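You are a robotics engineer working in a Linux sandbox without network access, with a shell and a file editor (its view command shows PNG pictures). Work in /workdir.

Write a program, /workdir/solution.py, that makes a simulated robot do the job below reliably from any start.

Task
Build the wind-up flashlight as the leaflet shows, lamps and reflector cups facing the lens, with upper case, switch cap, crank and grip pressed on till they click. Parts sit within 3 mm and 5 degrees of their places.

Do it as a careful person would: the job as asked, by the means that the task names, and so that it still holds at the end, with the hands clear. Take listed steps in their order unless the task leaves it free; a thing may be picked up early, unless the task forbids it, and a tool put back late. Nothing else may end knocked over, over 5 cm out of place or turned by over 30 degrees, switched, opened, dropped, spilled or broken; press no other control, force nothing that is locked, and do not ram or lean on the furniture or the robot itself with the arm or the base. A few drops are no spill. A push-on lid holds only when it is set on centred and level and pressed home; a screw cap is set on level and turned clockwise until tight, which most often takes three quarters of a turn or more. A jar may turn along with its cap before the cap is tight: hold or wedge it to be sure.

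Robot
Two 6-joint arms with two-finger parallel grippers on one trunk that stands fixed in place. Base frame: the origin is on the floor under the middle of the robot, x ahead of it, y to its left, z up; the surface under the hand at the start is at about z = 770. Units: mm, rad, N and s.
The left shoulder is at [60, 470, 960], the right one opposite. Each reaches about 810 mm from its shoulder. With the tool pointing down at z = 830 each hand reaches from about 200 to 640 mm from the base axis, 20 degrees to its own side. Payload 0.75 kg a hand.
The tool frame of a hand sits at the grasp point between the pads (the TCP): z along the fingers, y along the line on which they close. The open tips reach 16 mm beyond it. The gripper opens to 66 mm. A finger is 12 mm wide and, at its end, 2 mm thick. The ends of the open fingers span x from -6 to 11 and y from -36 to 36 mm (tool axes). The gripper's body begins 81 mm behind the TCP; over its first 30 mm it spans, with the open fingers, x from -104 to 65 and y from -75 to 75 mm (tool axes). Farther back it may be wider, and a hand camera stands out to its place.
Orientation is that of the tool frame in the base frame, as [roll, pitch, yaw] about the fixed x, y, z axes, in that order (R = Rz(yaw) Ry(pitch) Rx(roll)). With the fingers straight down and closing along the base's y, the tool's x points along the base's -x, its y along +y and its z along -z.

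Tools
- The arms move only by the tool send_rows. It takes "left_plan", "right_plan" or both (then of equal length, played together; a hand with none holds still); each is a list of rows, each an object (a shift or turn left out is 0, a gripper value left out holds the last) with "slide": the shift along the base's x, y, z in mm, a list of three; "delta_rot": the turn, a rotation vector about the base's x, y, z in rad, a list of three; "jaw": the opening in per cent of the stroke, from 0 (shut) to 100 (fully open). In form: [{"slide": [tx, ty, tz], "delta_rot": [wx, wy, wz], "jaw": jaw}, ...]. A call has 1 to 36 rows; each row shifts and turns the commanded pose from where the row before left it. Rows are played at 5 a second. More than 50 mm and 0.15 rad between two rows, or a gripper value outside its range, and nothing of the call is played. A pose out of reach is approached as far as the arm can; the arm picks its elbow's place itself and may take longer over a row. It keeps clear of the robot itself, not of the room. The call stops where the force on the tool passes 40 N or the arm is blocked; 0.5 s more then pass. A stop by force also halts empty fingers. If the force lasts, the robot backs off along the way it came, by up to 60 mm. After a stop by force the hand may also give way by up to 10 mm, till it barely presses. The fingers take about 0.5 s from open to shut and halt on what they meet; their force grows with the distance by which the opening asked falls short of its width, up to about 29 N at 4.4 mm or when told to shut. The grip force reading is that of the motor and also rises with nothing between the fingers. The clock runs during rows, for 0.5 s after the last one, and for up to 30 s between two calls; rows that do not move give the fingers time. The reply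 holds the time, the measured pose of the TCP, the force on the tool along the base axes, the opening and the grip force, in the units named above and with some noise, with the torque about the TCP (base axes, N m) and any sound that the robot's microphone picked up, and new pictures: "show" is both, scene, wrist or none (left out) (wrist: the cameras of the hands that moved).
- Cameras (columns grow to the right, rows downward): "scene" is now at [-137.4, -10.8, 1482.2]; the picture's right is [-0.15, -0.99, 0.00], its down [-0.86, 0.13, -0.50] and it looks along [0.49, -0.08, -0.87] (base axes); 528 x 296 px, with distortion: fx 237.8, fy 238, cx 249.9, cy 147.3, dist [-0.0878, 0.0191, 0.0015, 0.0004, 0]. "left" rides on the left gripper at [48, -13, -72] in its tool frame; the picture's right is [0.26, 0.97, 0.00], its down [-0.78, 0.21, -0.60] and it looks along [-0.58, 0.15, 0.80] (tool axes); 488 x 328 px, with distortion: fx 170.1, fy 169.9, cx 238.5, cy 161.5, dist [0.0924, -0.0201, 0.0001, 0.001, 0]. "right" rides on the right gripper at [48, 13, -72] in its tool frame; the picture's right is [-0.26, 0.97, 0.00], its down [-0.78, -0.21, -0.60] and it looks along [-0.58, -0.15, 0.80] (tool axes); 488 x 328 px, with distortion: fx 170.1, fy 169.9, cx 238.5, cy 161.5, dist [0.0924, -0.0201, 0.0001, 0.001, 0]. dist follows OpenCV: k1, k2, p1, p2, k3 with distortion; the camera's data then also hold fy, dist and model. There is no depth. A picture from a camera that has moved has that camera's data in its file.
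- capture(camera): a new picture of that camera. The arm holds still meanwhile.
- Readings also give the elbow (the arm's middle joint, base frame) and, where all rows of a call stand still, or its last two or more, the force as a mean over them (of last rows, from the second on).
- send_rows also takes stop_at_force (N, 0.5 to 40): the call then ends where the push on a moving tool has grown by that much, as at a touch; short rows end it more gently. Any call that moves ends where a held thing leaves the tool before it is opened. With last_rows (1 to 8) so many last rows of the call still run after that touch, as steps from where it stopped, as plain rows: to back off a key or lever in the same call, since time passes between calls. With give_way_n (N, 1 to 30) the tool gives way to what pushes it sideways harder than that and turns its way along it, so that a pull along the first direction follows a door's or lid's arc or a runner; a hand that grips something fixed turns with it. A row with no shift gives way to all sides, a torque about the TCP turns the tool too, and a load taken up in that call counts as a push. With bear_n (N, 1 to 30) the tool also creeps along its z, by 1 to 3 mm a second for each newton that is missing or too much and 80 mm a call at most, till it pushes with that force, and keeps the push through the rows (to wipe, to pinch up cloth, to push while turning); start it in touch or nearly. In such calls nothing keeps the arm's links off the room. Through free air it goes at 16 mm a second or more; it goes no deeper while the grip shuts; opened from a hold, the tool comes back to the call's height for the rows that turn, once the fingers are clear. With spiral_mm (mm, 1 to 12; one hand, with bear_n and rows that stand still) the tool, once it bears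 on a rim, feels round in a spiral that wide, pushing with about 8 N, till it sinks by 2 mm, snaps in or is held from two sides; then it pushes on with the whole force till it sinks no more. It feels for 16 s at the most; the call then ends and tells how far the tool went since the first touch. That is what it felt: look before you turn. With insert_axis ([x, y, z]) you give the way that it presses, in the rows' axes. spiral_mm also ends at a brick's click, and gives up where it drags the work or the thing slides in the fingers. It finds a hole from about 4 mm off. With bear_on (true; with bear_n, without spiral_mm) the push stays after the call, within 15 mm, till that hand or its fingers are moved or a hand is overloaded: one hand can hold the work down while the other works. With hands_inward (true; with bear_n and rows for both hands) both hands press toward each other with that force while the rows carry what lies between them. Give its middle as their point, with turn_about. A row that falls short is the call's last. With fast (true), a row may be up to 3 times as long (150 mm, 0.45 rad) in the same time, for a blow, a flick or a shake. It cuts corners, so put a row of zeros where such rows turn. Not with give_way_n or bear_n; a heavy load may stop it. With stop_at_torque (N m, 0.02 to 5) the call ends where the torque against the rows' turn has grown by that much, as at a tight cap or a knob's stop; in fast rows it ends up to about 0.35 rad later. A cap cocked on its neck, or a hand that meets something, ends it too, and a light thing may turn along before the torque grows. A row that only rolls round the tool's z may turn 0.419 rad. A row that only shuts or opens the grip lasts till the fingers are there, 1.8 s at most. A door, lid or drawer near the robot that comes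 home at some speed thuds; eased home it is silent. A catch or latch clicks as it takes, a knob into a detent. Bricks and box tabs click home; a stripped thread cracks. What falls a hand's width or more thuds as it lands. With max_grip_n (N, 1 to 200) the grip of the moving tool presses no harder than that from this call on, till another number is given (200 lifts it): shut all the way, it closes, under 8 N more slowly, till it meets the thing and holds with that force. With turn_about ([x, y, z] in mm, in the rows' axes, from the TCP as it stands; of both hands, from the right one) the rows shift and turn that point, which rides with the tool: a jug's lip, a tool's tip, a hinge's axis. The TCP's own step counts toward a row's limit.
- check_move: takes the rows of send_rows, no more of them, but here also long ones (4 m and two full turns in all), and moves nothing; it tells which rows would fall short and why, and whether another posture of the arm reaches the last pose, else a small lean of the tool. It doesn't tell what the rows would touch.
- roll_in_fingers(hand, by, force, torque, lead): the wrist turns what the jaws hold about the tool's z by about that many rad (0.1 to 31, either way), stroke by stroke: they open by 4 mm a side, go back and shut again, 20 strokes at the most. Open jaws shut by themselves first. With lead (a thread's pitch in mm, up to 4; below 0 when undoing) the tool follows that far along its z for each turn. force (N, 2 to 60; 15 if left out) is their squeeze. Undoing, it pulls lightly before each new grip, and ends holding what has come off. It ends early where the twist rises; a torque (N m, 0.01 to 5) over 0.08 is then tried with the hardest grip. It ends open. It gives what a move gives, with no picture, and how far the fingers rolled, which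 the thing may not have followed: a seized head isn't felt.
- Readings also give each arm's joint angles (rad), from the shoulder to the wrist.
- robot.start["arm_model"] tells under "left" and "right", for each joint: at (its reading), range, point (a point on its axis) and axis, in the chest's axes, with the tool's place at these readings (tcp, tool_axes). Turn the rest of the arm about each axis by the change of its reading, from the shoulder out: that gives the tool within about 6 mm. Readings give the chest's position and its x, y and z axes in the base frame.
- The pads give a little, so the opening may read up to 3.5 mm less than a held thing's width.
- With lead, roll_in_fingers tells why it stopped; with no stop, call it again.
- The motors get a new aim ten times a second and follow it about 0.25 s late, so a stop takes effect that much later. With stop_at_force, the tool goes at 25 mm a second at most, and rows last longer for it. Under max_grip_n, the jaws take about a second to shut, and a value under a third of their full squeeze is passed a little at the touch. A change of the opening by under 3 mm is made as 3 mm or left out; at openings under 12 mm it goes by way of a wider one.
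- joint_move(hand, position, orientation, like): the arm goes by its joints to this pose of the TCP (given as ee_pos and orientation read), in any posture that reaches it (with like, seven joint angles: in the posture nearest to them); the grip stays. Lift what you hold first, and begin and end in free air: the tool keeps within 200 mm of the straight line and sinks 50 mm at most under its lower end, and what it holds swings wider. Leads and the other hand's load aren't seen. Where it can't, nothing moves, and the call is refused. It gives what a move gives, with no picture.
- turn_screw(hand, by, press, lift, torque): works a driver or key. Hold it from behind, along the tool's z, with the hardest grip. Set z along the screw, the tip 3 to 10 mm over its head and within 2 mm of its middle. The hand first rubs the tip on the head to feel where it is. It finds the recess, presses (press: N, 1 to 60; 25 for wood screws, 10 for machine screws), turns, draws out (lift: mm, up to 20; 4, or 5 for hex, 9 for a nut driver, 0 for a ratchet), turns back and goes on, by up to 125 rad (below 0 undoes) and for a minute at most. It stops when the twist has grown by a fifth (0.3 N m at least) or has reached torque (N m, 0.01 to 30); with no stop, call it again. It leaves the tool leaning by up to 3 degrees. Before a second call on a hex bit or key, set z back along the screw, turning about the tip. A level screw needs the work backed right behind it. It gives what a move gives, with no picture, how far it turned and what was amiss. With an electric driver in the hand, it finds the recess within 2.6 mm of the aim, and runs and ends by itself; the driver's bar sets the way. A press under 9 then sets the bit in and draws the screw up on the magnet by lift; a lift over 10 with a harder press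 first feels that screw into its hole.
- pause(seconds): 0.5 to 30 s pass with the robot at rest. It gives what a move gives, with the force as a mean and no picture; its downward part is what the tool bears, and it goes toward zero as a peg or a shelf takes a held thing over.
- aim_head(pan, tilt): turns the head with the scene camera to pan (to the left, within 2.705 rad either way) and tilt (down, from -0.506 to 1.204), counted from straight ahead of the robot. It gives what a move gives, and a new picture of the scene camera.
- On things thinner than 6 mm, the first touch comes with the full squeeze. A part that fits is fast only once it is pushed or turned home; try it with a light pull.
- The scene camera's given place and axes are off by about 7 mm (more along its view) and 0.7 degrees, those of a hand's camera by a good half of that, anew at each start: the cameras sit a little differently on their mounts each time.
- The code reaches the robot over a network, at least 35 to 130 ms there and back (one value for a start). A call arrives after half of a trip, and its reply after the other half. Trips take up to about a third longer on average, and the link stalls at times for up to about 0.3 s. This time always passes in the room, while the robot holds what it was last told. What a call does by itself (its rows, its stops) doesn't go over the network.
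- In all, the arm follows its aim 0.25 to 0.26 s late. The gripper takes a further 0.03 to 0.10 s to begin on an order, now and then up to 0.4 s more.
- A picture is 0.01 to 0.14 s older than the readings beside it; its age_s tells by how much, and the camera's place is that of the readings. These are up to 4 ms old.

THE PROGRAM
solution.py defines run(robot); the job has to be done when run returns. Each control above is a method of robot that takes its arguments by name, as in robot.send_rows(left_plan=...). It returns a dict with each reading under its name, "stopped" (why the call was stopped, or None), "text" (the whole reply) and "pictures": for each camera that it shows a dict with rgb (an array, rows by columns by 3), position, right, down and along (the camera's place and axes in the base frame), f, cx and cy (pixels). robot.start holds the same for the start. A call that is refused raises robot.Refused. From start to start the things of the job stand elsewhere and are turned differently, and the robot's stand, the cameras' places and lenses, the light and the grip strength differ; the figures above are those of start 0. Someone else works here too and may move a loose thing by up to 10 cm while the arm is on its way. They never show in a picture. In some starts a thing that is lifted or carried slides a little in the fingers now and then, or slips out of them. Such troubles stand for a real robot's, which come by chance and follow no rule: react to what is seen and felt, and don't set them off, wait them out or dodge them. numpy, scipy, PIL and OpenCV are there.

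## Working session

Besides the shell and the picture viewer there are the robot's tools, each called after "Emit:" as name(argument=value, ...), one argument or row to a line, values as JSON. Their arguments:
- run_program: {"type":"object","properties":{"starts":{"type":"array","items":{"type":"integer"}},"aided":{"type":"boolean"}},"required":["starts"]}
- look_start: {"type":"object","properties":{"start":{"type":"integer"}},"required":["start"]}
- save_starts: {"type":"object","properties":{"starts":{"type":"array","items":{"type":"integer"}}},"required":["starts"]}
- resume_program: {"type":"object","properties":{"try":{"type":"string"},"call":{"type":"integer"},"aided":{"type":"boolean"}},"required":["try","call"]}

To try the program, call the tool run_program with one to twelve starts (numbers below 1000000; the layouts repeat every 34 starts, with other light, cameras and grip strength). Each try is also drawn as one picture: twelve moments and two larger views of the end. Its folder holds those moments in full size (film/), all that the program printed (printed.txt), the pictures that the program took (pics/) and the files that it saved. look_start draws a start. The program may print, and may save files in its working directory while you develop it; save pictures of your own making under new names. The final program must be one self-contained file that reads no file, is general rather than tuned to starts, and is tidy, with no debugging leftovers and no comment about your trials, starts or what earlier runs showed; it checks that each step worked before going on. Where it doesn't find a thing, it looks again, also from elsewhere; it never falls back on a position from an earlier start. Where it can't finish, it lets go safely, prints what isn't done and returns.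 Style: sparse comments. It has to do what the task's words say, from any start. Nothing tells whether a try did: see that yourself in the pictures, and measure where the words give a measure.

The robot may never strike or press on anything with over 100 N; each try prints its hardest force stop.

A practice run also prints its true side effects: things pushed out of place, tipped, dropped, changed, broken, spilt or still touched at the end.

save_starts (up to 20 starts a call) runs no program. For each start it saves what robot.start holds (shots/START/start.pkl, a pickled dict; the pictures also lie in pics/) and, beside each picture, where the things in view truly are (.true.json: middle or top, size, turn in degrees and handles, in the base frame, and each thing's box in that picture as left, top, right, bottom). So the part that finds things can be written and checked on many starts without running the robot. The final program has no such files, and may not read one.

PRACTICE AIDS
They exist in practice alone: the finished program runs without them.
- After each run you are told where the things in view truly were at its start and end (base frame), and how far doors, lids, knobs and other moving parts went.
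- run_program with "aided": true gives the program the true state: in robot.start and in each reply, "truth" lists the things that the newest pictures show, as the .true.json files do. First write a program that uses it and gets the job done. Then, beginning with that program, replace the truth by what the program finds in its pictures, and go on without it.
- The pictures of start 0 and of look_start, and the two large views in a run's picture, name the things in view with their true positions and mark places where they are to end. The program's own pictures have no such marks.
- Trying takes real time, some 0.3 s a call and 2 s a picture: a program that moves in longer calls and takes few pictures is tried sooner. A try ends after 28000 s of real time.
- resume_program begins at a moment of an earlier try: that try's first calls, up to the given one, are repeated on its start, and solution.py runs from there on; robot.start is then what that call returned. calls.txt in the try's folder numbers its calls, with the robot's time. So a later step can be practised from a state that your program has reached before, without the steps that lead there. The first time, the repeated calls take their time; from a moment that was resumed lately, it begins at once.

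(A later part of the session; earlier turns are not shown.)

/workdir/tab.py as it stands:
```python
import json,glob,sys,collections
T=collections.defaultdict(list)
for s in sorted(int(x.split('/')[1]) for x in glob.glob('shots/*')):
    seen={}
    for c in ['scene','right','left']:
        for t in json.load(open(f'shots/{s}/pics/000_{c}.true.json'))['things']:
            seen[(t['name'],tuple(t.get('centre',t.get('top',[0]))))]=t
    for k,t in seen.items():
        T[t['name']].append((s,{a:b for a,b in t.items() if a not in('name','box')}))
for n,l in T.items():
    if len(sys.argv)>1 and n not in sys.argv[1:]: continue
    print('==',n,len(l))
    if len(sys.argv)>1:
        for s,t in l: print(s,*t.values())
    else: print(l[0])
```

```bash
cd /workdir; python3 tab.py dynamo "storage cell" "small gear" "middle gear" "drive gear" "lamp board" "triple reflector" "front lens" "switch cap" "winding crank" "crank grip" | awk '$1<34 || $1=="=="' | sed 's/\.0//g' | cut -c1-80
```

```text
== dynamo 40
0 [303, 185, 791] [24, 24, 24] 111 0 [779, 803]
1 [507, 132, 791] [24, 24, 24] -157 0 [779, 803]
2 [405, 206, 791] [24, 24, 24] -2 0 [779, 803]
3 [354, 208, 791] [24, 24, 24] -128 0 [779, 803]
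4 [261, -120, 791] [24, 24, 24] 149 0 [779, 803]
5 [296, 77, 791] [24, 24, 24] 65 0 [779, 803]
6 [346, 172, 791] [24, 24, 24] -82 0 [779, 803]
7 [406, 177, 791] [24, 24, 24] 98 0 [779, 803]
8 [632, 148, 782] [24, 24, 24] 57 0 [770, 794]
9 [394, 331, 791] [24, 24, 24] -176 0 [779, 803]
10 [583, 163, 782] [24, 24, 24] 20 0 [770, 794]
11 [371, 104, 791] [24, 24, 24] -142 0 [779, 803]
12 [483, -39, 791] [24, 24, 24] -178 0 [779, 803]
13 [310, 189, 791] [24, 24, 24] -107 0 [779, 803]
14 [585, -55, 782] [24, 24, 24] -109 0 [770, 794]
15 [536, -33, 791] [24, 24, 24] -9 0 [779, 803]
16 [517, 136, 791] [24, 24, 24] -155 0 [779, 803]
17 [337, 272, 791] [24, 24, 24] 162 0 [779, 803]
18 [535, 31, 782] [24, 24, 24] -156 0 [770, 794]
19 [514, 215, 791] [24, 24, 24] 46 0 [779, 803]
20 [534, -128, 782] [24, 24, 24] -151 0 [770, 794]
21 [480, -255, 786] [24, 24, 24] 82 40 [768, 804]
22 [289, -20, 786] [24, 24, 24] -89 34 [769, 803]
23 [256, 191, 791] [24, 24, 24] -18 0 [779, 803]
24 [351, 245, 791] [24, 24, 24] -98 0 [779, 803]
25 [312, 85, 791] [24, 24, 24] -73 0 [779, 803]
26 [297, 240, 791] [24, 24, 24] 47 0 [779, 803]
27 [272, 95, 791] [24, 24, 24] 56 0 [779, 803]
28 [352, 249, 791] [24, 24, 24] -153 0 [779, 803]
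29 [603, 191, 791] [24, 24, 24] 179 0 [779, 803]
30 [252, 97, 791] [24, 24, 24] -37 0 [779, 803]
31 [483, 17, 782] [24, 24, 24] 120 0 [770, 794]
32 [406, 202, 791] [24, 24, 24] -67 0 [779, 803]
33 [290, 245, 791] [24, 24, 24] -18 0 [779, 803]
== storage cell 79
0 [359, 199, 789] [15, 15, 21] 135 0 [779, 800]
0 [383, 251, 789] [15, 15, 21] -106 0 [779, 800]
1 [535, 302, 780] [15, 15, 21] 138 0 [770, 791]
1 [426, 240, 789] [15, 15, 21] -132 0 [779, 800]
2 [409, 117, 789] [15, 15, 21] 98 0 [779, 800]
2 [527, 206, 789] [15, 15, 21] 62 0 [779, 800]
3 [540, 198, 777] [15, 15, 21] -93 90 [769, 786]
3 [474, 312, 789] [15, 15, 21] -70 0 [779, 800]
4 [269, 132, 789] [15, 15, 21] -135 0 [779, 800]
4 [453, 299, 789] [15, 15, 21] 163 0 [779, 800]
5 [256, -48, 789] [15, 15, 21] 39 0 [779, 800]
5 [408, 295, 780] [15, 15, 21] 170 0 [770, 791]
6 [519, 170, 789] [15, 15, 21] 142 0 [779, 800]
6 [486, 233, 780] [15, 15, 21] -155 0 [770, 791]
7 [572, 334, 780] [15, 15, 21] 137 0 [770, 791]
8 [504, 122, 789] [15, 15, 21] -38 0 [779, 800]
8 [532, 332, 780] [15, 15, 21] 49 0 [770, 791]
9 [418, 224, 789] [15, 15, 21] 126 0 [779, 800]
9 [421, 436, 780] [15, 15, 21] -12 0 [770, 791]
10 [335, 19, 777] [15, 15, 21] -89 90 [767, 788]
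10 [522, 136, 789] [15, 15, 21] 101 0 [779, 800]
11 [392, 184, 789] [15, 15, 21] -54 0 [779, 800]
11 [499, 226, 789] [15, 15, 21] 93 0 [779, 800]
12 [419, -10, 789] [15, 15, 21] -50 0 [779, 800]
12 [589, 198, 789] [15, 15, 21] -2 0 [779, 800]
13 [483, 177, 789] [15, 15, 21] 175 0 [779, 800]
13 [425, 382, 780] [15, 15, 21] 134 0 [770, 791]
14 [590, 160, 777] [15, 15, 21] -92 90 [769, 786]
14 [487, 283, 780] [15, 15, 21] -150 0 [770, 791]
15 [482, 180, 789] [15, 15, 21] 124 0 [779, 800]
15 [475, 334, 789] [15, 15, 21] 100 0 [779, 800]
16 [443, 86, 789] [15, 15, 21] -98 0 [779, 800]
16 [415, 304, 780] [15, 15, 21] -147 0 [770, 791]
17 [420, 114, 789] [15, 15, 21] 89 0 [779, 800]
17 [419, 315, 789] [15, 15, 21] 151 0 [779, 800]
18 [392, 163, 789] [15, 15, 21] 134 0 [779, 800]
18 [503, 205, 789] [15, 15, 21] 177 0 [779, 800]
19 [304, 164, 789] [15, 15, 21] 116 0 [779, 800]
19 [471, 256, 789] [15, 15, 21] -141 0 [779, 800]
20 [414, -15, 789] [15, 15, 21] 101 0 [779, 800]
20 [495, 254, 780] [15, 15, 21] -11 0 [770, 791]
21 [328, 213, 780] [15, 15, 21] 82 0 [770, 791]
21 [377, 177, 789] [15, 15, 21] -36 0 [779, 800]
22 [530, 168, 780] [15, 15, 21] -36 0 [770, 791]
22 [415, 227, 789] [15, 15, 21] -84 0 [779, 800]
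23 [489, 142, 777] [15, 15, 21] -90 90 [767, 788]
23 [419, 255, 789] [15, 15, 21] -1 0 [779, 800]
24 [300, 314, 780] [15, 15, 21] 79 0 [770, 791]
24 [434, 296, 789] [15, 15, 21] -91 0 [779, 800]
25 [511, 180, 789] [15, 15, 21] 98 0 [779, 800]
25 [432, 167, 789] [15, 15, 21] 83 0 [779, 800]
26 [253, 221, 789] [15, 15, 21] -46 0 [779, 800]
26 [365, 200, 789] [15, 15, 21] -46 0 [779, 800]
27 [270, 222, 789] [15, 15, 21] -179 0 [779, 800]
27 [439, 240, 789] [15, 15, 21] 126 0 [779, 800]
28 [454, 247, 789] [15, 15, 21] 56 0 [779, 800]
28 [518, 149, 789] [15, 15, 21] -4 0 [779, 800]
29 [421, 243, 789] [15, 15, 21] -86 0 [779, 800]
29 [564, 237, 789] [15, 15, 21] -7 0 [779, 800]
30 [293, 175, 789] [15, 15, 21] 163 0 [779, 800]
30 [379, 242, 789] [15, 15, 21] 160 0 [779, 800]
31 [351, 363, 780] [15, 15, 21] 6 0 [770, 791]
31 [443, 282, 789] [15, 15, 21] 149 0 [779, 800]
32 [353, 129, 789] [15, 15, 21] 84 0 [779, 800]
32 [557, 223, 789] [15, 15, 21] -65 0 [779, 800]
33 [242, 135, 780] [15, 15, 21] 60 0 [770, 791]
33 [392, 391, 780] [15, 15, 21] 123 0 [770, 791]
== small gear 40
0 [444, 388, 779] [31, 29, 18] -43 0 [770, 788]
1 [462, 337, 779] [31, 29, 18] -23 0 [770, 788]
2 [504, 345, 779] [31, 29, 18] -23 0 [770, 788]
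3 [478, 249, 788] [31, 29, 18] 83 0 [779, 797]
4 [391, 241, 788] [31, 29, 18] -73 0 [779, 797]
5 [373, 116, 788] [31, 29, 18] -169 0 [779, 797]
6 [418, 110, 788] [31, 29, 18] -35 0 [779, 797]
7 [536, 208, 788] [31, 29, 18] -78 0 [779, 797]
8 [527, 204, 788] [31, 29, 18] 30 0 [779, 797]
9 [443, 290, 788] [31, 29, 18] -165 0 [779, 797]
10 [534, 302, 779] [31, 29, 18] 85 0 [770, 788]
11 [427, 232, 788] [31, 29, 18] -150 0 [779, 797]
12 [549, 248, 779] [31, 29, 18] 150 0 [770, 788]
13 [459, 340, 788] [31, 29, 18] 174 0 [779, 797]
14 [488, 219, 788] [31, 29, 18] 2 0 [779, 797]
15 [548, 308, 788] [31, 29, 18] -137 0 [779, 797]
16 [431, 163, 788] [31, 29, 18] -42 0 [779, 797]
17 [442, 257, 788] [31, 29, 18] -90 0 [779, 797]
18 [497, 164, 788] [31, 29, 18] -29 0 [779, 797]
19 [422, 235, 788] [31, 29, 18] -120 0 [779, 797]
20 [499, 186, 788] [31, 29, 18] 79 0 [779, 797]
21 [451, 106, 788] [31, 29, 18] 35 0 [779, 797]
22 [509, 240, 788] [31, 29, 18] 15 0 [779, 797]
23 [377, 335, 779] [31, 29, 18] 53 0 [770, 788]
24 [411, 353, 779] [31, 29, 18] -74 0 [770, 788]
25 [426, 253, 779] [31, 29, 18] 143 0 [770, 788]
26 [415, 266, 779] [31, 29, 18] 8 0 [770, 788]
27 [365, 141, 788] [31, 29, 18] -170 0 [779, 797]
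28 [553, 293, 779] [31, 29, 18] 30 0 [770, 788]
29 [571, 365, 779] [31, 29, 18] -108 0 [770, 788]
30 [446, 249, 788] [31, 29, 18] 78 0 [779, 797]
31 [374, 277, 788] [31, 29, 18] -52 0 [779, 797]
32 [494, 151, 788] [31, 29, 18] 164 0 [779, 797]
33 [440, 387, 779] [31, 29, 18] -18 0 [770, 788]
== middle gear 39
0 [345, 366, 781] [35, 33, 14] 5 16 [770, 793]
1 [527, 217, 783] [35, 33, 14] 122 25 [767, 799]
3 [364, 338, 786] [35, 33, 14] 25 0 [779, 792]
4 [486, 157, 781] [35, 33, 14] 17 17 [769, 794]
5 [352, 232, 786] [35, 33, 14] -155 0 [779, 792]
6 [531, 73, 782] [35, 33, 14] -19 20 [768, 796]
7 [463, 129, 786] [35, 33, 14] 22 0 [779, 792]
8 [481, 315, 781] [35, 33, 14] 165 17 [769, 794]
9 [529, 356, 783] [35, 33, 14] -71 22 [768, 797]
10 [385, 216, 786] [35, 33, 14] -78 0 [779, 792]
11 [296, 158, 784] [35, 33, 14] 122 30 [766, 802]
12 [411, 181, 786] [35, 33, 14] 155 0 [779, 792]
13 [322, -103, 786] [35, 33, 14] 38 0 [779, 792]
14 [383, 236, 786] [35, 33, 14] -135 0 [779, 792]
15 [587, 145, 781] [35, 33, 14] -99 16 [769, 793]
16 [347, 121, 786] [35, 33, 14] 2 0 [779, 792]
17 [327, 213, 786] [35, 33, 14] -154 0 [779, 792]
18 [401, 103, 786] [35, 33, 14] -168 0 [779, 792]
19 [534, 157, 782] [35, 33, 14] -74 17 [769, 794]
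20 [517, 46, 786] [35, 33, 14] -152 0 [779, 792]
21 [265, 83, 786] [35, 33, 14] -6 0 [779, 792]
22 [304, 195, 786] [35, 33, 14] -67 0 [779, 792]
23 [476, 213, 784] [35, 33, 14] 159 27 [768, 799]
24 [374, 140, 786] [35, 33, 14] -68 0 [779, 792]
25 [531, 78, 782] [35, 33, 14] 179 20 [770, 795]
26 [267, 92, 786] [35, 33, 14] 129 0 [779, 792]
27 [486, -89, 781] [35, 33, 14] -15 17 [769, 794]
28 [391, 103, 786] [35, 33, 14] -145 0 [779, 792]
29 [454, 353, 785] [35, 33, 14] 39 32 [766, 803]
30 [367, 194, 786] [35, 33, 14] 139 0 [779, 792]
31 [343, 197, 786] [35, 33, 14] 44 0 [779, 792]
32 [580, -109, 782] [35, 33, 14] 90 22 [770, 795]
33 [469, 326, 786] [35, 33, 14] -90 0 [779, 792]
== drive gear 40
0 [274, 279, 792] [39, 37, 26] -115 0 [779, 804]
1 [316, 226, 792] [39, 37, 26] 171 0 [779, 804]
2 [406, 253, 792] [39, 37, 26] 8 0 [779, 804]
3 [530, 323, 789] [39, 37, 26] 13 21 [769, 809]
4 [324, 157, 792] [39, 37, 26] -25 0 [779, 804]
5 [469, 111, 792] [39, 37, 26] 12 0 [779, 805]
6 [350, 103, 792] [39, 37, 26] -99 0 [779, 804]
7 [502, 283, 792] [39, 37, 26] 77 0 [779, 804]
8 [431, 250, 792] [39, 37, 26] 65 0 [779, 804]
9 [527, 276, 790] [39, 37, 26] 101 25 [769, 810]
10 [495, 89, 792] [39, 37, 26] 90 0 [779, 804]
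11 [452, 111, 792] [39, 37, 26] 74 0 [779, 804]
12 [554, 61, 792] [39, 37, 26] -135 0 [779, 804]
13 [358, 225, 792] [39, 37, 26] 83 0 [779, 804]
14 [344, 111, 790] [39, 37, 26] 82 28 [769, 811]
15 [403, 349, 792] [39, 37, 26] 165 0 [779, 804]
16 [319, 222, 792] [39, 37, 26] 36 0 [779, 804]
17 [294, 336, 790] [39, 37, 26] -122 29 [766, 814]
18 [307, 93, 792] [39, 37, 26] -55 0 [779, 804]
19 [303, 256, 792] [39, 37, 26] 11 0 [779, 804]
20 [416, 64, 792] [39, 37, 26] -176 0 [779, 804]
21 [322, 91, 792] [39, 37, 26] -177 0 [779, 804]
22 [398, 161, 792] [39, 37, 26] 147 0 [779, 804]
23 [359, 198, 792] [39, 37, 26] 161 0 [779, 804]
24 [288, 221, 792] [39, 37, 26] 167 0 [779, 804]
25 [334, 210, 789] [39, 37, 26] -70 22 [768, 809]
26 [480, 149, 789] [39, 37, 26] 166 22 [768, 809]
27 [318, 225, 792] [39, 37, 26] 174 0 [779, 804]
28 [386, 171, 792] [39, 37, 26] -157 0 [779, 804]
29 [490, 278, 792] [39, 37, 26] 58 0 [779, 804]
30 [467, 359, 789] [39, 37, 26] -141 23 [767, 811]
31 [476, 195, 790] [39, 37, 26] -156 29 [767, 813]
32 [421, 91, 792] [39, 37, 26] 93 0 [779, 804]
33 [483, 275, 788] [39, 37, 26] -95 18 [770, 807]
== lamp board 39
0 [420, -65, 794] [3, 48, 31] -90 0 [779, 810]
1 [470, -115, 794] [3, 48, 31] -90 0 [779, 810]
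2 [520, -115, 794] [3, 48, 31] -90 0 [779, 810]
3 [470, -65, 794] [3, 48, 31] -90 0 [779, 810]
4 [420, -115, 794] [3, 48, 31] -90 0 [779, 810]
5 [420, -165, 794] [3, 48, 31] -90 0 [779, 810]
6 [470, -215, 794] [3, 48, 31] -90 0 [779, 810]
8 [570, -115, 794] [3, 48, 31] -90 0 [779, 810]
9 [470, -15, 794] [3, 48, 31] -90 0 [779, 810]
10 [520, -165, 794] [3, 48, 31] -90 0 [779, 810]
11 [470, -165, 794] [3, 48, 31] -90 0 [779, 810]
12 [570, -215, 794] [3, 48, 31] -90 0 [779, 810]
13 [470, -65, 794] [3, 48, 31] -90 0 [779, 810]
14 [520, -165, 794] [3, 48, 31] -90 0 [779, 810]
15 [520, -65, 794] [3, 48, 31] -90 0 [779, 810]
16 [470, -165, 794] [3, 48, 31] -90 0 [779, 810]
17 [470, -65, 794] [3, 48, 31] -90 0 [779, 810]
18 [470, -165, 794] [3, 48, 31] -90 0 [779, 810]
19 [470, -65, 794] [3, 48, 31] -90 0 [779, 810]
20 [470, -215, 794] [3, 48, 31] -90 0 [779, 810]
21 [420, -215, 794] [3, 48, 31] -90 0 [779, 810]
22 [470, -165, 794] [3, 48, 31] -90 0 [779, 810]
23 [420, -115, 794] [3, 48, 31] -90 0 [779, 810]
24 [420, -115, 794] [3, 48, 31] -90 0 [779, 810]
25 [470, -215, 794] [3, 48, 31] -90 0 [779, 810]
26 [420, -165, 794] [3, 48, 31] -90 0 [779, 810]
27 [420, -165, 794] [3, 48, 31] -90 0 [779, 810]
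28 [520, -165, 794] [3, 48, 31] -90 0 [779, 810]
29 [570, -65, 794] [3, 48, 31] -90 0 [779, 810]
30 [420, -65, 794] [3, 48, 31] -90 0 [779, 810]
31 [420, -65, 794] [3, 48, 31] -90 0 [779, 810]
32 [520, -165, 794] [3, 48, 31] -90 0 [779, 810]
33 [420, -65, 794] [3, 48, 31] -90 0 [779, 810]
== triple reflector 40
0 [496, -178, 776] [12, 48, 31] 14 90 [770, 782]
1 [347, -228, 794] [12, 48, 31] 143 0 [779, 810]
2 [593, -151, 776] [12, 48, 31] 72 90 [770, 782]
3 [496, -203, 794] [12, 48, 31] 31 0 [779, 810]
4 [364, -150, 794] [12, 48, 31] -16 0 [779, 810]
5 [260, -130, 794] [12, 48, 31] -76 0 [779, 810]
6 [423, -373, 791] [12, 48, 31] -31 16 [770, 813]
7 [644, -250, 776] [12, 48, 31] -27 90 [770, 782]
8 [403, -237, 794] [12, 48, 31] 172 0 [779, 810]
9 [414, -121, 794] [12, 48, 31] 106 0 [779, 810]
10 [456, -181, 794] [12, 48, 31] 114 0 [779, 810]
11 [492, -267, 794] [12, 48, 31] -68 0 [779, 810]
12 [634, -51, 785] [12, 48, 31] 10 0 [770, 801]
13 [467, -228, 791] [12, 48, 31] 22 13 [770, 811]
14 [590, -117, 776] [12, 48, 31] 8 90 [770, 782]
15 [404, 15, 794] [12, 48, 31] -81 0 [779, 810]
16 [380, -335, 781] [12, 48, 31] -32 90 [770, 791]
17 [543, -183, 776] [12, 48, 31] 170 90 [770, 782]
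18 [405, -213, 794] [12, 48, 31] -3 0 [779, 810]
19 [548, -178, 776] [12, 48, 31] 37 90 [770, 782]
20 [419, -188, 794] [12, 48, 31] 1 0 [779, 810]
21 [368, -243, 794] [12, 48, 31] -110 0 [779, 810]
22 [546, -280, 776] [12, 48, 31] -11 90 [770, 782]
23 [338, -230, 794] [12, 48, 31] 116 0 [779, 810]
24 [366, 18, 794] [12, 48, 31] -19 0 [779, 810]
25 [399, -351, 794] [12, 48, 31] -58 0 [779, 810]
26 [271, -239, 794] [12, 48, 31] -28 0 [779, 810]
27 [358, -195, 794] [12, 48, 31] -172 0 [779, 810]
28 [555, -326, 791] [12, 48, 31] -37 15 [770, 812]
29 [420, -67, 794] [12, 48, 31] -3 0 [779, 810]
30 [264, -103, 794] [12, 48, 31] -116 0 [779, 810]
31 [358, -82, 794] [12, 48, 31] -92 0 [779, 810]
32 [585, -148, 791] [12, 48, 31] -89 15 [770, 812]
33 [370, -30, 794] [12, 48, 31] -104 0 [779, 810]
== front lens 39
0 [420, -125, 794] [3, 48, 31] -90 0 [779, 810]
1 [470, -175, 794] [3, 48, 31] -90 0 [779, 810]
2 [520, -175, 794] [3, 48, 31] -90 0 [779, 810]
3 [470, -125, 794] [3, 48, 31] -90 0 [779, 810]
4 [420, -175, 794] [3, 48, 31] -90 0 [779, 810]
5 [420, -225, 794] [3, 48, 31] -90 0 [779, 810]
6 [470, -275, 794] [3, 48, 31] -90 0 [779, 810]
8 [570, -175, 794] [3, 48, 31] -90 0 [779, 810]
9 [470, -75, 794] [3, 48, 31] -90 0 [779, 810]
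10 [520, -225, 794] [3, 48, 31] -90 0 [779, 810]
11 [470, -225, 794] [3, 48, 31] -90 0 [779, 810]
12 [570, -275, 794] [3, 48, 31] -90 0 [779, 810]
13 [470, -125, 794] [3, 48, 31] -90 0 [779, 810]
14 [520, -225, 794] [3, 48, 31] -90 0 [779, 810]
15 [520, -125, 794] [3, 48, 31] -90 0 [779, 810]
16 [470, -225, 794] [3, 48, 31] -90 0 [779, 810]
17 [470, -125, 794] [3, 48, 31] -90 0 [779, 810]
18 [470, -225, 794] [3, 48, 31] -90 0 [779, 810]
19 [470, -125, 794] [3, 48, 31] -90 0 [779, 810]
20 [470, -275, 794] [3, 48, 31] -90 0 [779, 810]
21 [420, -275, 794] [3, 48, 31] -90 0 [779, 810]
22 [470, -225, 794] [3, 48, 31] -90 0 [779, 810]
23 [420, -175, 794] [3, 48, 31] -90 0 [779, 810]
24 [420, -175, 794] [3, 48, 31] -90 0 [779, 810]
25 [470, -275, 794] [3, 48, 31] -90 0 [779, 810]
26 [420, -225, 794] [3, 48, 31] -90 0 [779, 810]
27 [420, -225, 794] [3, 48, 31] -90 0 [779, 810]
28 [520, -225, 794] [3, 48, 31] -90 0 [779, 810]
29 [570, -125, 794] [3, 48, 31] -90 0 [779, 810]
30 [420, -125, 794] [3, 48, 31] -90 0 [779, 810]
31 [420, -125, 794] [3, 48, 31] -90 0 [779, 810]
32 [520, -225, 794] [3, 48, 31] -90 0 [779, 810]
33 [420, -125, 794] [3, 48, 31] -90 0 [779, 810]
== switch cap 37
0 [267, -205, 783] [14, 14, 9] -155 0 [779, 788]
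2 [465, 25, 783] [14, 14, 9] 158 0 [779, 788]
3 [534, 7, 774] [14, 14, 9] 33 0 [770, 779]
4 [419, -226, 783] [14, 14, 9] -145 0 [779, 788]
5 [254, -319, 774] [14, 14, 9] -14 0 [770, 779]
6 [358, -347, 783] [14, 14, 9] -100 0 [779, 788]
8 [509, -77, 783] [14, 14, 9] 102 0 [779, 788]
9 [419, -181, 774] [14, 14, 9] 63 180 [770, 779]
10 [579, -244, 774] [14, 14, 9] -102 0 [770, 779]
11 [393, -188, 783] [14, 14, 9] -84 0 [779, 788]
12 [617, -371, 774] [14, 14, 9] 172 0 [770, 779]
13 [533, -131, 774] [14, 14, 9] -83 0 [770, 779]
14 [461, -87, 783] [14, 14, 9] 125 0 [779, 788]
15 [436, -20, 783] [14, 14, 9] 66 0 [779, 788]
16 [415, -159, 783] [14, 14, 9] 147 0 [779, 788]
17 [472, -181, 783] [14, 14, 9] 39 0 [779, 788]
18 [311, -27, 783] [14, 14, 9] 92 0 [779, 788]
19 [435, -101, 783] [14, 14, 9] 42 0 [779, 788]
20 [329, -236, 783] [14, 14, 9] 25 0 [779, 788]
21 [432, -374, 774] [14, 14, 9] 153 0 [770, 779]
22 [325, -162, 783] [14, 14, 9] -64 0 [779, 788]
23 [257, -134, 783] [14, 14, 9] -148 0 [779, 788]
24 [329, -160, 783] [14, 14, 9] -118 0 [779, 788]
25 [508, -189, 783] [14, 14, 9] -113 0 [779, 788]
26 [273, -161, 783] [14, 14, 9] -141 0 [779, 788]
27 [261, -208, 783] [14, 14, 9] -64 0 [779, 788]
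28 [444, -240, 783] [14, 14, 9] -55 0 [779, 788]
29 [450, -16, 783] [14, 14, 9] -143 0 [779, 788]
30 [444, -152, 783] [14, 14, 9] 161 0 [779, 788]
31 [366, 42, 783] [14, 14, 9] -109 0 [779, 788]
32 [413, -336, 774] [14, 14, 9] -16 180 [770, 779]
33 [242, -133, 774] [14, 14, 9] 74 0 [770, 779]
== winding crank 40
0 [259, -77, 786] [67, 18, 22] 79 90 [775, 798]
1 [371, -131, 786] [67, 18, 22] -141 90 [775, 798]
2 [428, -273, 782] [67, 18, 22] 55 90 [766, 799]
3 [404, -75, 786] [67, 18, 22] 28 90 [775, 798]
4 [344, -268, 783] [67, 18, 22] -79 91 [768, 797]
5 [338, -227, 786] [67, 18, 22] -59 90 [775, 798]
6 [334, -281, 786] [67, 18, 22] 146 90 [775, 798]
7 [435, -87, 786] [67, 18, 22] 14 90 [775, 798]
8 [480, -219, 786] [67, 18, 22] 170 90 [775, 798]
9 [333, -169, 782] [67, 18, 22] -160 3 [770, 795]
10 [451, -305, 786] [67, 18, 22] -172 90 [775, 798]
11 [322, -324, 782] [67, 18, 22] 92 90 [766, 799]
12 [644, -232, 779] [67, 18, 22] -88 9 [763, 795]
13 [385, -87, 786] [67, 18, 22] 93 90 [775, 798]
14 [425, -176, 786] [67, 18, 22] -105 90 [775, 798]
15 [497, -180, 786] [67, 18, 22] -114 90 [775, 798]
16 [351, -162, 786] [67, 18, 22] 13 90 [775, 798]
17 [343, -65, 786] [67, 18, 22] -149 90 [775, 798]
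18 [342, -291, 786] [67, 18, 22] -112 76 [773, 799]
19 [336, -112, 786] [67, 18, 22] 115 90 [775, 798]
20 [287, -63, 777] [67, 18, 22] 87 90 [766, 789]
21 [326, -342, 786] [67, 18, 22] -46 90 [775, 798]
22 [394, -214, 786] [67, 18, 22] 70 90 [775, 798]
23 [348, -149, 786] [67, 18, 22] -114 90 [775, 798]
24 [400, -280, 778] [67, 18, 22] -8 173 [762, 794]
25 [335, -360, 784] [67, 18, 22] -64 96 [767, 801]
26 [331, -160, 786] [67, 18, 22] -64 90 [775, 798]
27 [287, -287, 786] [67, 18, 22] 9 90 [775, 798]
28 [362, -208, 786] [67, 18, 22] 81 90 [775, 798]
29 [502, -125, 786] [67, 18, 22] -125 90 [775, 798]
30 [495, -110, 777] [67, 18, 22] -122 90 [766, 789]
31 [300, -201, 785] [67, 18, 22] 126 90 [773, 798]
32 [575, -284, 782] [67, 18, 22] -81 90 [769, 795]
33 [369, -187, 786] [67, 18, 22] -10 90 [775, 798]
== crank grip 40
0 [323, -48, 786] [15, 15, 18] 54 90 [779, 794]
1 [546, -36, 779] [15, 15, 18] -5 0 [770, 788]
2 [469, -67, 786] [15, 15, 18] -16 90 [778, 795]
3 [448, -198, 786] [15, 15, 18] 106 90 [779, 794]
4 [325, -80, 786] [15, 15, 18] 43 90 [779, 794]
5 [413, -285, 786] [15, 15, 18] -144 90 [779, 794]
6 [482, -189, 786] [15, 15, 18] -76 90 [778, 795]
7 [408, -27, 786] [15, 15, 18] -6 90 [779, 794]
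8 [542, -276, 777] [15, 15, 18] -109 90 [769, 786]
9 [531, 94, 777] [15, 15, 18] -174 90 [770, 785]
10 [373, -331, 777] [15, 15, 18] -115 90 [767, 788]
11 [526, -328, 777] [15, 15, 18] -65 90 [767, 788]
12 [469, -280, 786] [15, 15, 18] -24 90 [779, 794]
13 [320, -162, 786] [15, 15, 18] 46 90 [778, 795]
14 [509, -320, 777] [15, 15, 18] -119 90 [769, 786]
15 [353, -200, 786] [15, 15, 18] -178 90 [779, 794]
16 [380, -270, 786] [15, 15, 18] 17 90 [779, 794]
17 [535, -71, 777] [15, 15, 18] 102 90 [770, 785]
18 [314, -173, 786] [15, 15, 18] 0 90 [779, 794]
19 [480, -90, 786] [15, 15, 18] -21 90 [778, 795]
20 [516, -187, 786] [15, 15, 18] 109 90 [779, 794]
21 [442, -340, 786] [15, 15, 18] 162 90 [779, 794]
22 [330, -265, 786] [15, 15, 18] -26 90 [779, 794]
23 [354, -89, 786] [15, 15, 18] 114 90 [779, 794]
24 [407, -219, 786] [15, 15, 18] -160 90 [779, 794]
25 [536, -342, 777] [15, 15, 18] 85 90 [769, 786]
26 [372, -251, 786] [15, 15, 18] 169 90 [779, 794]
27 [380, -268, 786] [15, 15, 18] 15 90 [779, 794]
28 [497, -197, 786] [15, 15, 18] -80 90 [778, 795]
29 [538, -195, 786] [15, 15, 18] -7 90 [779, 794]
30 [374, -60, 786] [15, 15, 18] -14 90 [779, 794]
31 [362, -122, 786] [15, 15, 18] -21 90 [778, 795]
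32 [469, -329, 777] [15, 15, 18] -112 90 [767, 788]
33 [239, -165, 777] [15, 15, 18] 178 90 [770, 785]
```

```bash
cd /workdir; mkdir -p v; cat > up.py <<'E'
import sys,cv2
# up.py in out scale [x0 y0 x1 y1]
im=cv2.imread(sys.argv[1]); s=float(sys.argv[3])
if len(sys.argv)>4:
    x0,y0,x1,y1=map(int,sys.argv[4:8]); im=im[y0:y1,x0:x1]
cv2.imwrite(sys.argv[2],cv2.resize(im,None,fx=s,fy=s,interpolation=cv2.INTER_CUBIC))
E
python3 up.py shots/0/pics/000_scene.png v/a.png 6 60 0 320 180; python3 up.py shots/0/pics/000_left.png v/b.png 3
```

```text
(no output)
```

View /workdir/v/a.png

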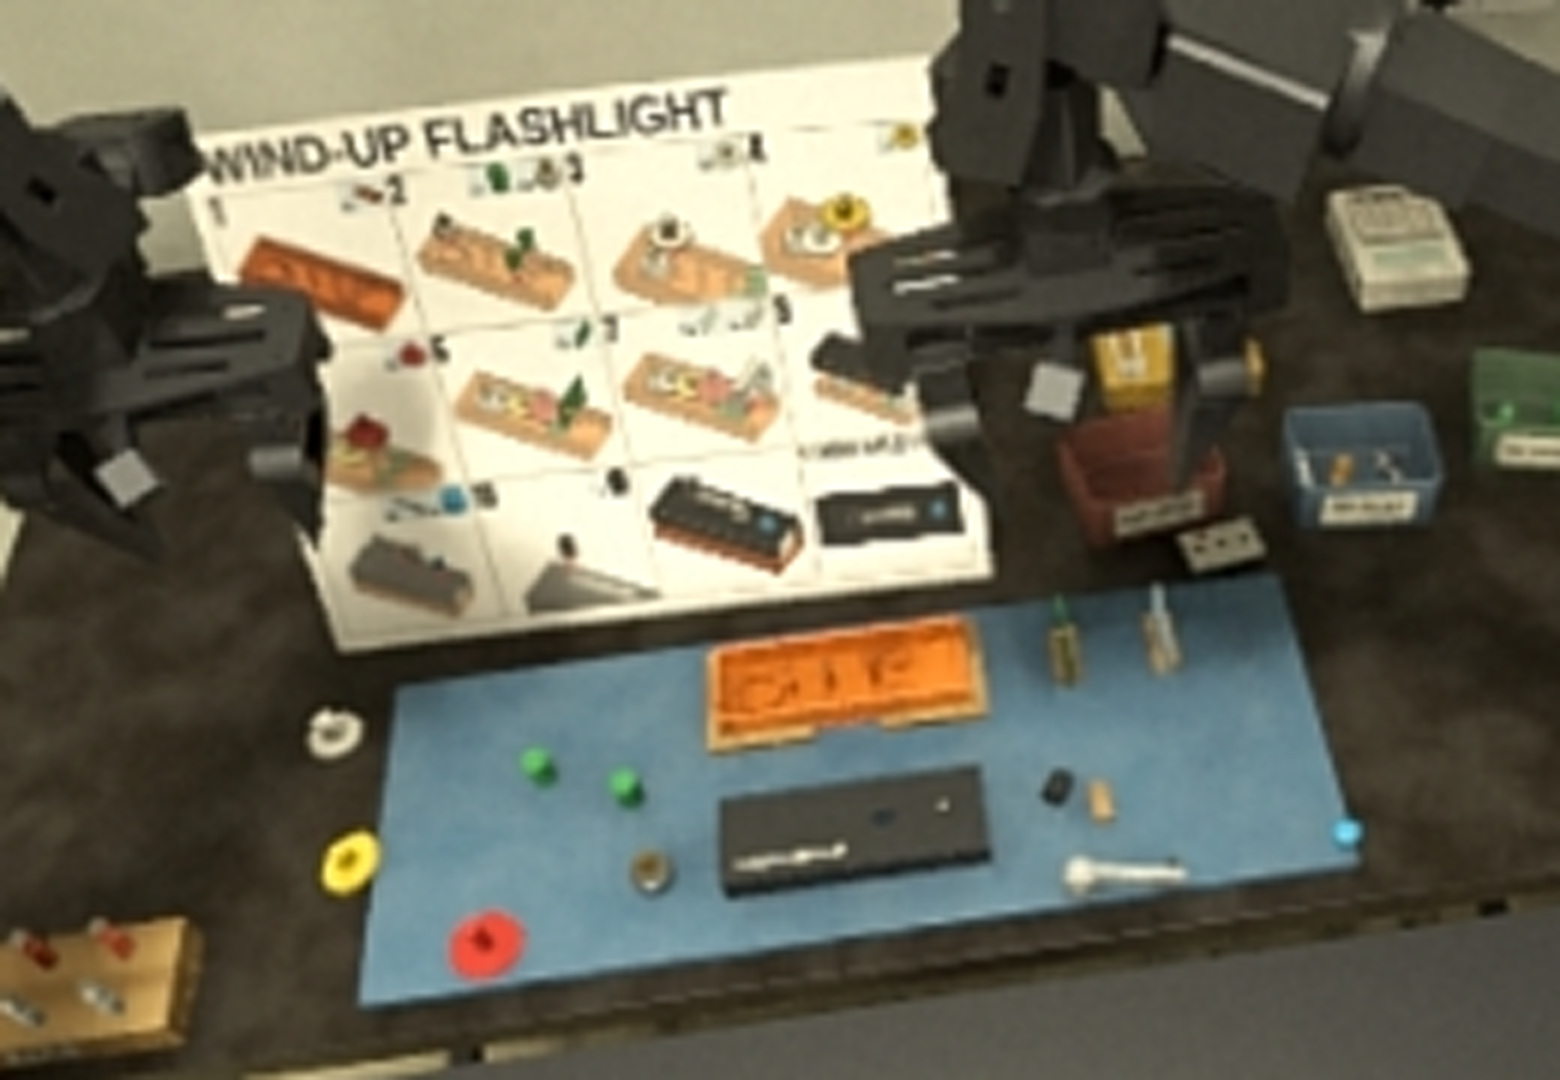

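View /workdir/v/b.png

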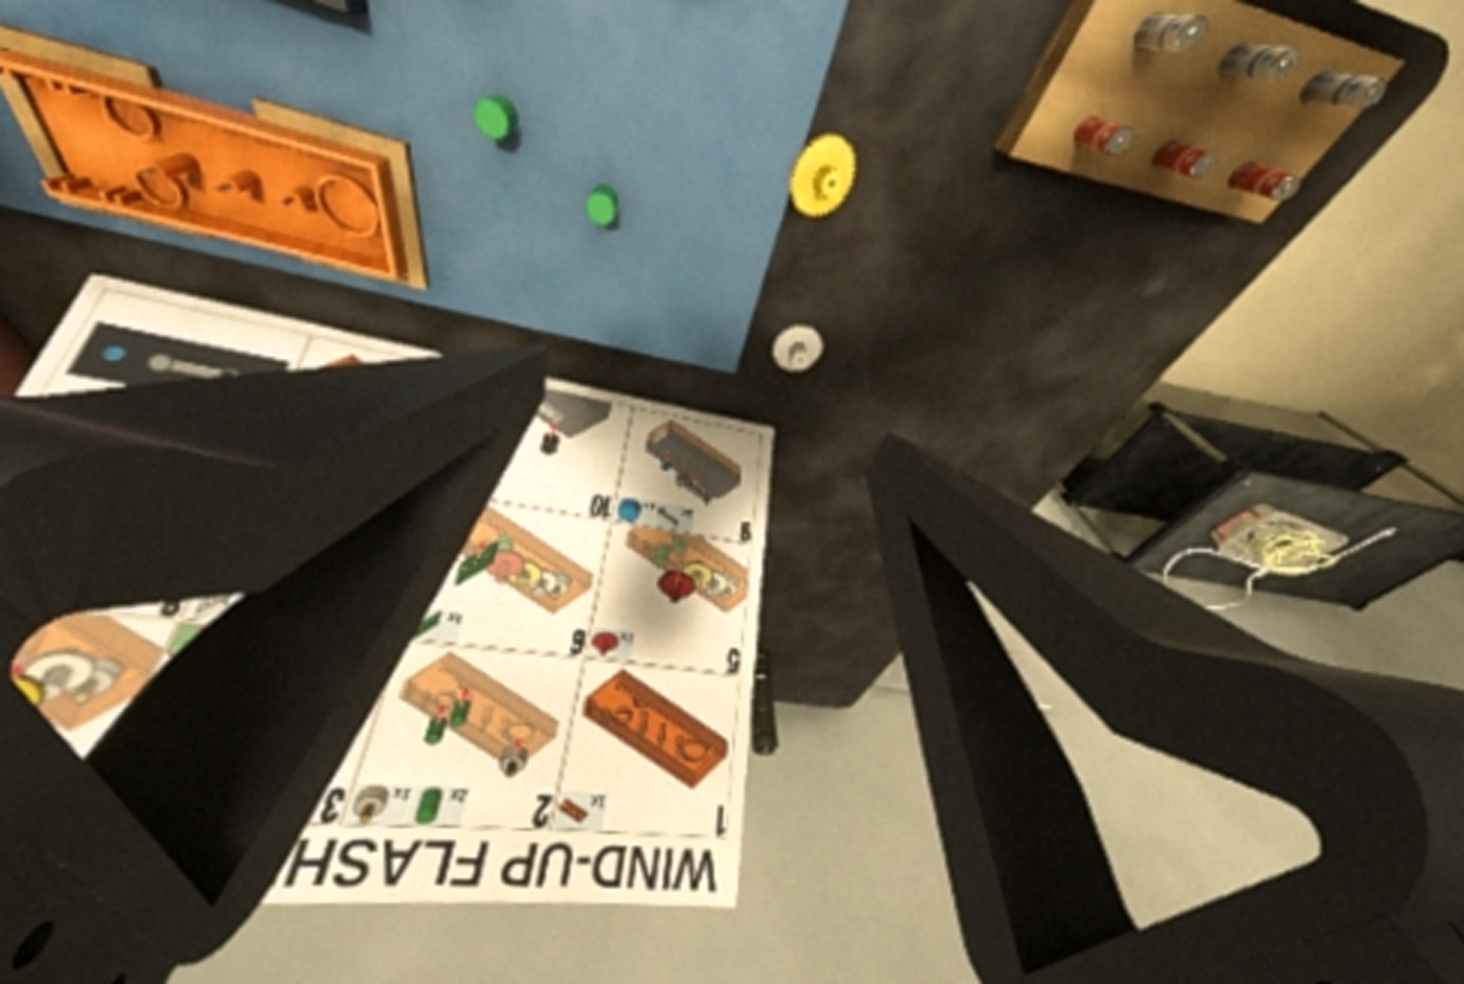

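```bash
cd /workdir; cat > solution.py <<'E'
import numpy as np, pickle, time, os, sys
from scipy.spatial.transform import Rotation as Rot
DOWN=np.diag([-1.,1,-1])
def pose(r,h): return np.array(r[h+'_ee_pos']),Rot.from_euler('xyz',r[h+'_orientation']).as_matrix()
def run(robot):
    print(os.getcwd(), os.cpu_count(), sys.version, [m for m in dir(robot) if m[0]!='_'])
    st={'r':robot.start}
    log=[]
    def go(h,p,R,show='none',jaw=None):
        p0,R0=pose(st['r'],h)
        d=np.array(p)-p0; w=Rot.from_matrix(R@R0.T).as_rotvec()
        n=int(max(1,np.ceil(np.linalg.norm(d)/30),np.ceil(np.linalg.norm(w)/0.12)))
        rows=[dict(slide=(d/n).tolist(),delta_rot=(w/n).tolist()) for _ in range(n)]+[{}]*2
        if jaw is not None: rows[0]['jaw']=jaw
        r=robot.send_rows(**{h+'_plan':rows},show=show); st['r']=r
        p1,R1=pose(r,h)
        print(h,np.round(p),'err',np.round(p1-p,1),np.round(np.degrees(Rot.from_matrix(R1@R.T).as_rotvec()),1),r['stopped'],r['time'],r[h+'_contact_force'])
        log.append(r)
        return r
    Ry=lambda a:Rot.from_euler('y',a,degrees=True).as_matrix()
    Rz=lambda a:Rot.from_euler('z',a,degrees=True).as_matrix()
    R=Ry(-40)@Rz(-15)@DOWN
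    first=True
    for z,x in((1040,555),(970,505),(900,455)):
        for y in ((330,230,130,40) if z!=970 else (40,130,230,330)):
            r=go('left',[x,y,z],R,'wrist')
            if first: print(r['text']); print({k:type(v) for k,v in r.items()}); first=False
    go('left',[400,100,950],Rz(-15)@DOWN,'both')
    for y in (130,70,10):
        go('left',[430,y,850],Rz(-15)@DOWN,'wrist')
    pickle.dump(log,open('log.pkl','wb'))
E
```

```text
(no output)
```

Emit:
run_program(
  starts=[0],
  aided=true,
)

```text
start 0: the program ran to its end; ended at 28 s after 16 calls; force stops 0; side effects: none; picture: runs/004_start0/film.png
truly, at the start (base frame, mm): dynamo middle [303.0, 185.0, 791.0], turned 111.0 degrees; storage cell middle [359.0, 199.0, 789.0], turned 135.0 degrees; storage cell middle [383.0, 251.0, 789.0], turned -106.0 degrees; small gear middle [444.0, 388.0, 779.0], turned -43.0 degrees; middle gear middle [345.0, 366.0, 781.0], turned 5.0 degrees; drive gear middle [274.0, 279.0, 792.0], turned -115.0 degrees; lamp board middle [420.0, -65.0, 794.0], turned -90.0 degrees; triple reflector middle [496.0, -178.0, 776.0], turned 14.0 degrees; front lens middle [420.0, -125.0, 794.0], turned -90.0 degrees; upper case middle [310.0, 70.0, 792.0], turned -90.0 degrees; switch cap middle [267.0, -205.0, 783.0], turned -155.0 degrees; winding crank middle [259.0, -77.0, 786.0], turned 79.0 degrees; crank grip middle [323.0, -48.0, 786.0], turned 54.0 degrees; dead battery middle [298.0, 480.0, 798.0], turned 147.0 degrees; new white battery middle [262.0, 480.0, 798.0], turned 147.0 degrees; flashlight leaflet middle [602.0, 180.0, 903.0], turned -91.0 degrees
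truly, at the end (base frame, mm): dynamo middle [303.0, 185.0, 791.0], turned 111.0 degrees; storage cell middle [359.0, 199.0, 789.0], turned 135.0 degrees; storage cell middle [383.0, 251.0, 789.0], turned -106.0 degrees; middle gear middle [345.0, 366.0, 781.0], turned 5.0 degrees; drive gear middle [274.0, 279.0, 792.0], turned -115.0 degrees; lamp board middle [420.0, -65.0, 794.0], turned -90.0 degrees; triple reflector middle [496.0, -178.0, 776.0], turned 14.0 degrees; front lens middle [420.0, -125.0, 794.0], turned -90.0 degrees; upper case middle [310.0, 70.0, 792.0], turned -90.0 degrees; switch cap middle [267.0, -205.0, 783.0], turned -155.0 degrees; winding crank middle [259.0, -77.0, 786.0], turned 79.0 degrees; crank grip middle [323.0, -48.0, 786.0], turned 54.0 degrees; lower case middle [420.0, 70.0, 796.0], turned -90.0 degrees; assembly board middle [360.0, 70.0, 779.0], turned -90.0 degrees; flat battery box middle [558.0, -135.0, 791.0], turned -81.0 degrees; flashlight leaflet middle [602.0, 180.0, 903.0], turned -91.0 degrees
t_grasp_force: 0.1
right_joint angles: [1.075, 0.403, 0.0, 0.986, -0.002, 1.768, 1.07]
right_elbow: [141.9, -318.2, 1212.2]
left joints allow a turn about the tool's z of: [3.316, -2.793]
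chest position: [0.1, 0.2, 959.9]
chest axes: [[1.0, 0.0, 0.0], [0.0, 1.0, 0.0], [0.0, 0.0, 1.0]]
head pan, tilt: [-0.154, 1.051]
{'stopped': <class 'NoneType'>, 'text': <class 'str'>, 'time': <class 'float'>, 'left_ee_pos': <class 'list'>, 'left_orientation': <class 'list'>, 'left_contact_force': <class 'list'>, 'left_mean force': <class 'list'>, 'left_moment': <class 'list'>, 'left_width': <class 'float'>, 'left_grasp_force': <class 'float'>, 'left_joint angles': <class 'list'>, 'left_elbow': <class 'list'>, 'right_ee_pos': <class 'list'>, 'right_orientation': <class 'list'>, 'right_contact_force': <class 'list'>, 'right_mean force': <class 'list'>, 'right_moment': <class 'list'>, 'right_width': <class 'float'>, 'right_grasp_force': <class 'float'>, 'right_joint angles': <class 'list'>, 'right_elbow': <class 'list'>, "left joints allow a turn about the tool's z of": <class 'list'>, 'chest position': <class 'list'>, 'chest axes': <class 'list'>, 'head pan, tilt': <class 'list'>, 'truth': <class 'list'>, 'pictures': <class 'dict'>}
left [ 555  230 1040] err [ 1.2 -2.1 -0.5] [-0.  -0.4 -0.2] None 4.2 [-5.7, 4.2, -1.6]
left [ 555  130 1040] err [ 0.5  0.5 -0.8] [ 0.5 -0.2 -0.3] None 6.0 [-7.1, 6.8, -2.5]
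left [ 555   40 1040] err [ 0.   8.3 -6.7] [0.7 0.3 0.4] None 7.4 [-2.8, 1.7, 0.0]
left [505  40 970] err [ -3.1   6.  -15.6] [1.4 1.2 0.2] None 9.1 [1.1, -1.7, -2.2]
left [505 130 970] err [ 3.8 -6.1 13.5] [-1.4 -0.9  0.3] None 10.6 [4.9, -7.0, -0.1]
left [505 230 970] err [0.6 0.5 5. ] [-0.5 -0.4 -0.4] None 12.4 [6.3, -4.4, -0.3]
left [505 330 970] err [-0.5  1.1  2.1] [-0.5  0.  -0.1] None 14.2 [4.1, -2.0, -1.6]
left [455 330 900] err [-0.4  1.3  7.8] [-0.4 -0.7  0.4] None 15.8 [2.0, -1.6, 0.9]
left [455 230 900] err [-5.   2.1 -1.5] [ 0.3  0.2 -0.3] None 17.6 [-3.6, 3.4, 0.0]
left [455 130 900] err [ 0.6 -1.  -0.3] [ 0.  -0.  -0.4] None 19.4 [-2.5, 4.7, 0.4]
left [455  40 900] err [ 1.5 -0.9 -2.3] [0.2 0.1 0.4] None 21.0 [-3.8, 8.1, 0.1]
left [400 100 950] err [  0.4  -0.9 -12. ] [1.4 0.9 0.6] None 23.2 [-1.5, 0.5, -3.1]
left [430 130 850] err [ 0.6  0.  19.8] [-1.7 -1.2  0.1] None 25.0 [0.9, -0.8, 2.1]
left [430  70 850] err [-4.1  1.3 -7.9] [ 0.3  0.3 -0.3] None 26.6 [-6.3, 6.2, -0.2]
left [430  10 850] err [ 5.  -1.5  0.9] [-0.2 -0.1 -0.2] None 28.2 [-4.0, 3.9, 0.5]
```

```bash
cd /workdir; ls runs/004_start0 runs/004_start0/pics | head -60; head -30 runs/004_start0/printed.txt; cat runs/004_start0/calls.txt | cut -c1-200
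```

```text
runs/004_start0:
calls.txt
film
film.png
log.pkl
pics
printed.txt
solution.py

runs/004_start0/pics:
000_left.json
000_left.png
000_right.json
000_right.png
000_scene.json
000_scene.png
001_left.json
001_left.png
002_left.json
002_left.png
003_left.json
003_left.png
005_left.json
005_left.png
006_left.json
006_left.png
007_left.json
007_left.png
008_left.json
008_left.png
010_left.json
010_left.png
011_left.json
011_left.png
012_left.json
012_left.png
014_left.json
014_left.png
015_left.json
015_left.png
016_left.json
016_left.png
016_scene.json
016_scene.png
017_left.json
017_left.png
018_left.json
018_left.png
019_left.json
019_left.png
/workdir/runs/004_start0 2 3.13.15 (main, Aug  5 2026, 12:25:43) [GCC 15.3.0] ['Refused', 'start']
left [ 555  330 1040] err [-3.3  1.9 -4.3] [-0.2  1.  -0.4] None 2.4 [-4.9, 2.9, -1.4]
time: 2.4
left_ee_pos: [551.7, 331.9, 1035.7]
left_orientation: [2.939, 0.654, 2.805]
left_contact_force: [-4.9, 2.9, -1.4]
left_mean force: [-4.98, 1.67, -1.72]
left_moment: [0.02, 0.16, 0.05]
left_width: 65.9
left_grasp_force: 0.2
left_joint angles: [0.358, 0.124, 0.0, 1.646, -0.318, 0.747, 0.251]
left_elbow: [149.9, 435.8, 1249.9]
right_ee_pos: [281.5, -61.6, 1066.5]
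right_orientation: [-3.126, -0.005, -3.138]
right_contact_force: [-1.3, -3.7, -1.7]
right_mean force: [-1.6, -3.63, -1.78]
right_moment: [0.12, -0.01, 0.03]
right_width: 65.9
right_grasp_force: 0.1
right_joint angles: [1.075, 0.403, 0.0, 0.986, -0.002, 1.768, 1.07]
right_elbow: [141.9, -318.2, 1212.2]
left joints allow a turn about the tool's z of: [3.316, -2.793]
chest position: [0.1, 0.2, 959.9]
chest axes: [[1.0, 0.0, 0.0], [0.0, 1.0, 0.0], [0.0, 0.0, 1.0]]
head pan, tilt: [-0.154, 1.051]
{'stopped': <class 'NoneType'>, 'text': <class 'str'>, 'time': <class 'float'>, 'left_ee_pos': <class 'list'>, 'left_orientation': <class 'list'>, 'left_contact_force': <class 'list'>, 'left_mean force': <class 'list'>, 'left_moment': <class 'list'>, 'left_width': <class 'float'>, 'left_grasp_force': <class 'float'>, 'left_joint angles': <class 'list'>, 'left_elbow': <class 'list'>, 'right_ee_pos': <class 'list'>, 'right_orientation': <class 'list'>, 'right_contact_force': <class 'list'>, 'right_mean force': <class 'list'>, 'right_moment': <class 'list'>, 'right_width': <class 'float'>, 'right_grasp_force': <class 'float'>, 'right_joint angles': <class 'list'>, 'right_elbow': <class 'list'>, "left joints allow a turn about the tool's z of": <class 'list'>, 'chest position': <class 'list'>, 'chest axes': <class 'list'>, 'head pan, tilt': <class 'list'>, 'truth': <class 'list'>, 'pictures': <class 'dict'>}
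left [ 555  230 1040] err [ 1.2 -2.1 -0.5] [-0.  -0.4 -0.2] None 4.2 [-5.7, 4.2, -1.6]
left [ 555  130 1040] err [ 0.5  0.5 -0.8] [ 0.5 -0.2 -0.3] None 6.0 [-7.1, 6.8, -2.5]
left [ 555   40 1040] err [ 0.   8.3 -6.7] [0.7 0.3 0.4] None 7.4 [-2.8, 1.7, 0.0]
left [505  40 970] err [ -3.1   6.  -15.6] [1.4 1.2 0.2] None 9.1 [1.1, -1.7, -2.2]
1 2.4 s send_rows
2 4.2 s send_rows
3 6.0 s send_rows
4 7.4 s send_rows
5 9.1 s send_rows
6 10.6 s send_rows
7 12.4 s send_rows
8 14.2 s send_rows
9 15.8 s send_rows
10 17.6 s send_rows
11 19.4 s send_rows
12 21.0 s send_rows
13 23.2 s send_rows
14 25.0 s send_rows
15 26.6 s send_rows
16 28.2 s send_rows
```

```bash
cd /workdir; cat > mont.py <<'E'
import sys,cv2,numpy as np,argparse
a=argparse.ArgumentParser(); a.add_argument('out'); a.add_argument('f',nargs='+'); a.add_argument('-s',type=float,default=1); a.add_argument('-c',type=int,default=3); a.add_argument('-r',action='store_true'); a.add_argument('-b',type=int,nargs=4)
a=a.parse_args()
ims=[]
for f in a.f:
    im=cv2.imread(f)
    if a.b: im=im[a.b[1]:a.b[3],a.b[0]:a.b[2]]
    if a.r: im=im[::-1,::-1]
    im=cv2.resize(im,None,fx=a.s,fy=a.s,interpolation=cv2.INTER_CUBIC)
    cv2.putText(im,f.split('/')[-1][:-4],(3,12),0,0.45,(255,0,255),1); ims.append(im)
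H=max(i.shape[0] for i in ims); W=max(i.shape[1] for i in ims)
o=np.zeros((H*((len(ims)+a.c-1)//a.c),W*min(a.c,len(ims)),3),np.uint8)
for k,i in enumerate(ims): o[k//a.c*H:k//a.c*H+i.shape[0],k%a.c*W:k%a.c*W+i.shape[1]]=i
cv2.imwrite(a.out,o)
E
P=runs/004_start0/pics; python3 mont.py v/a.png $P/00[1235678]_left.png $P/01[01245]_left.png -r -c 3
```

```text
(no output)
```

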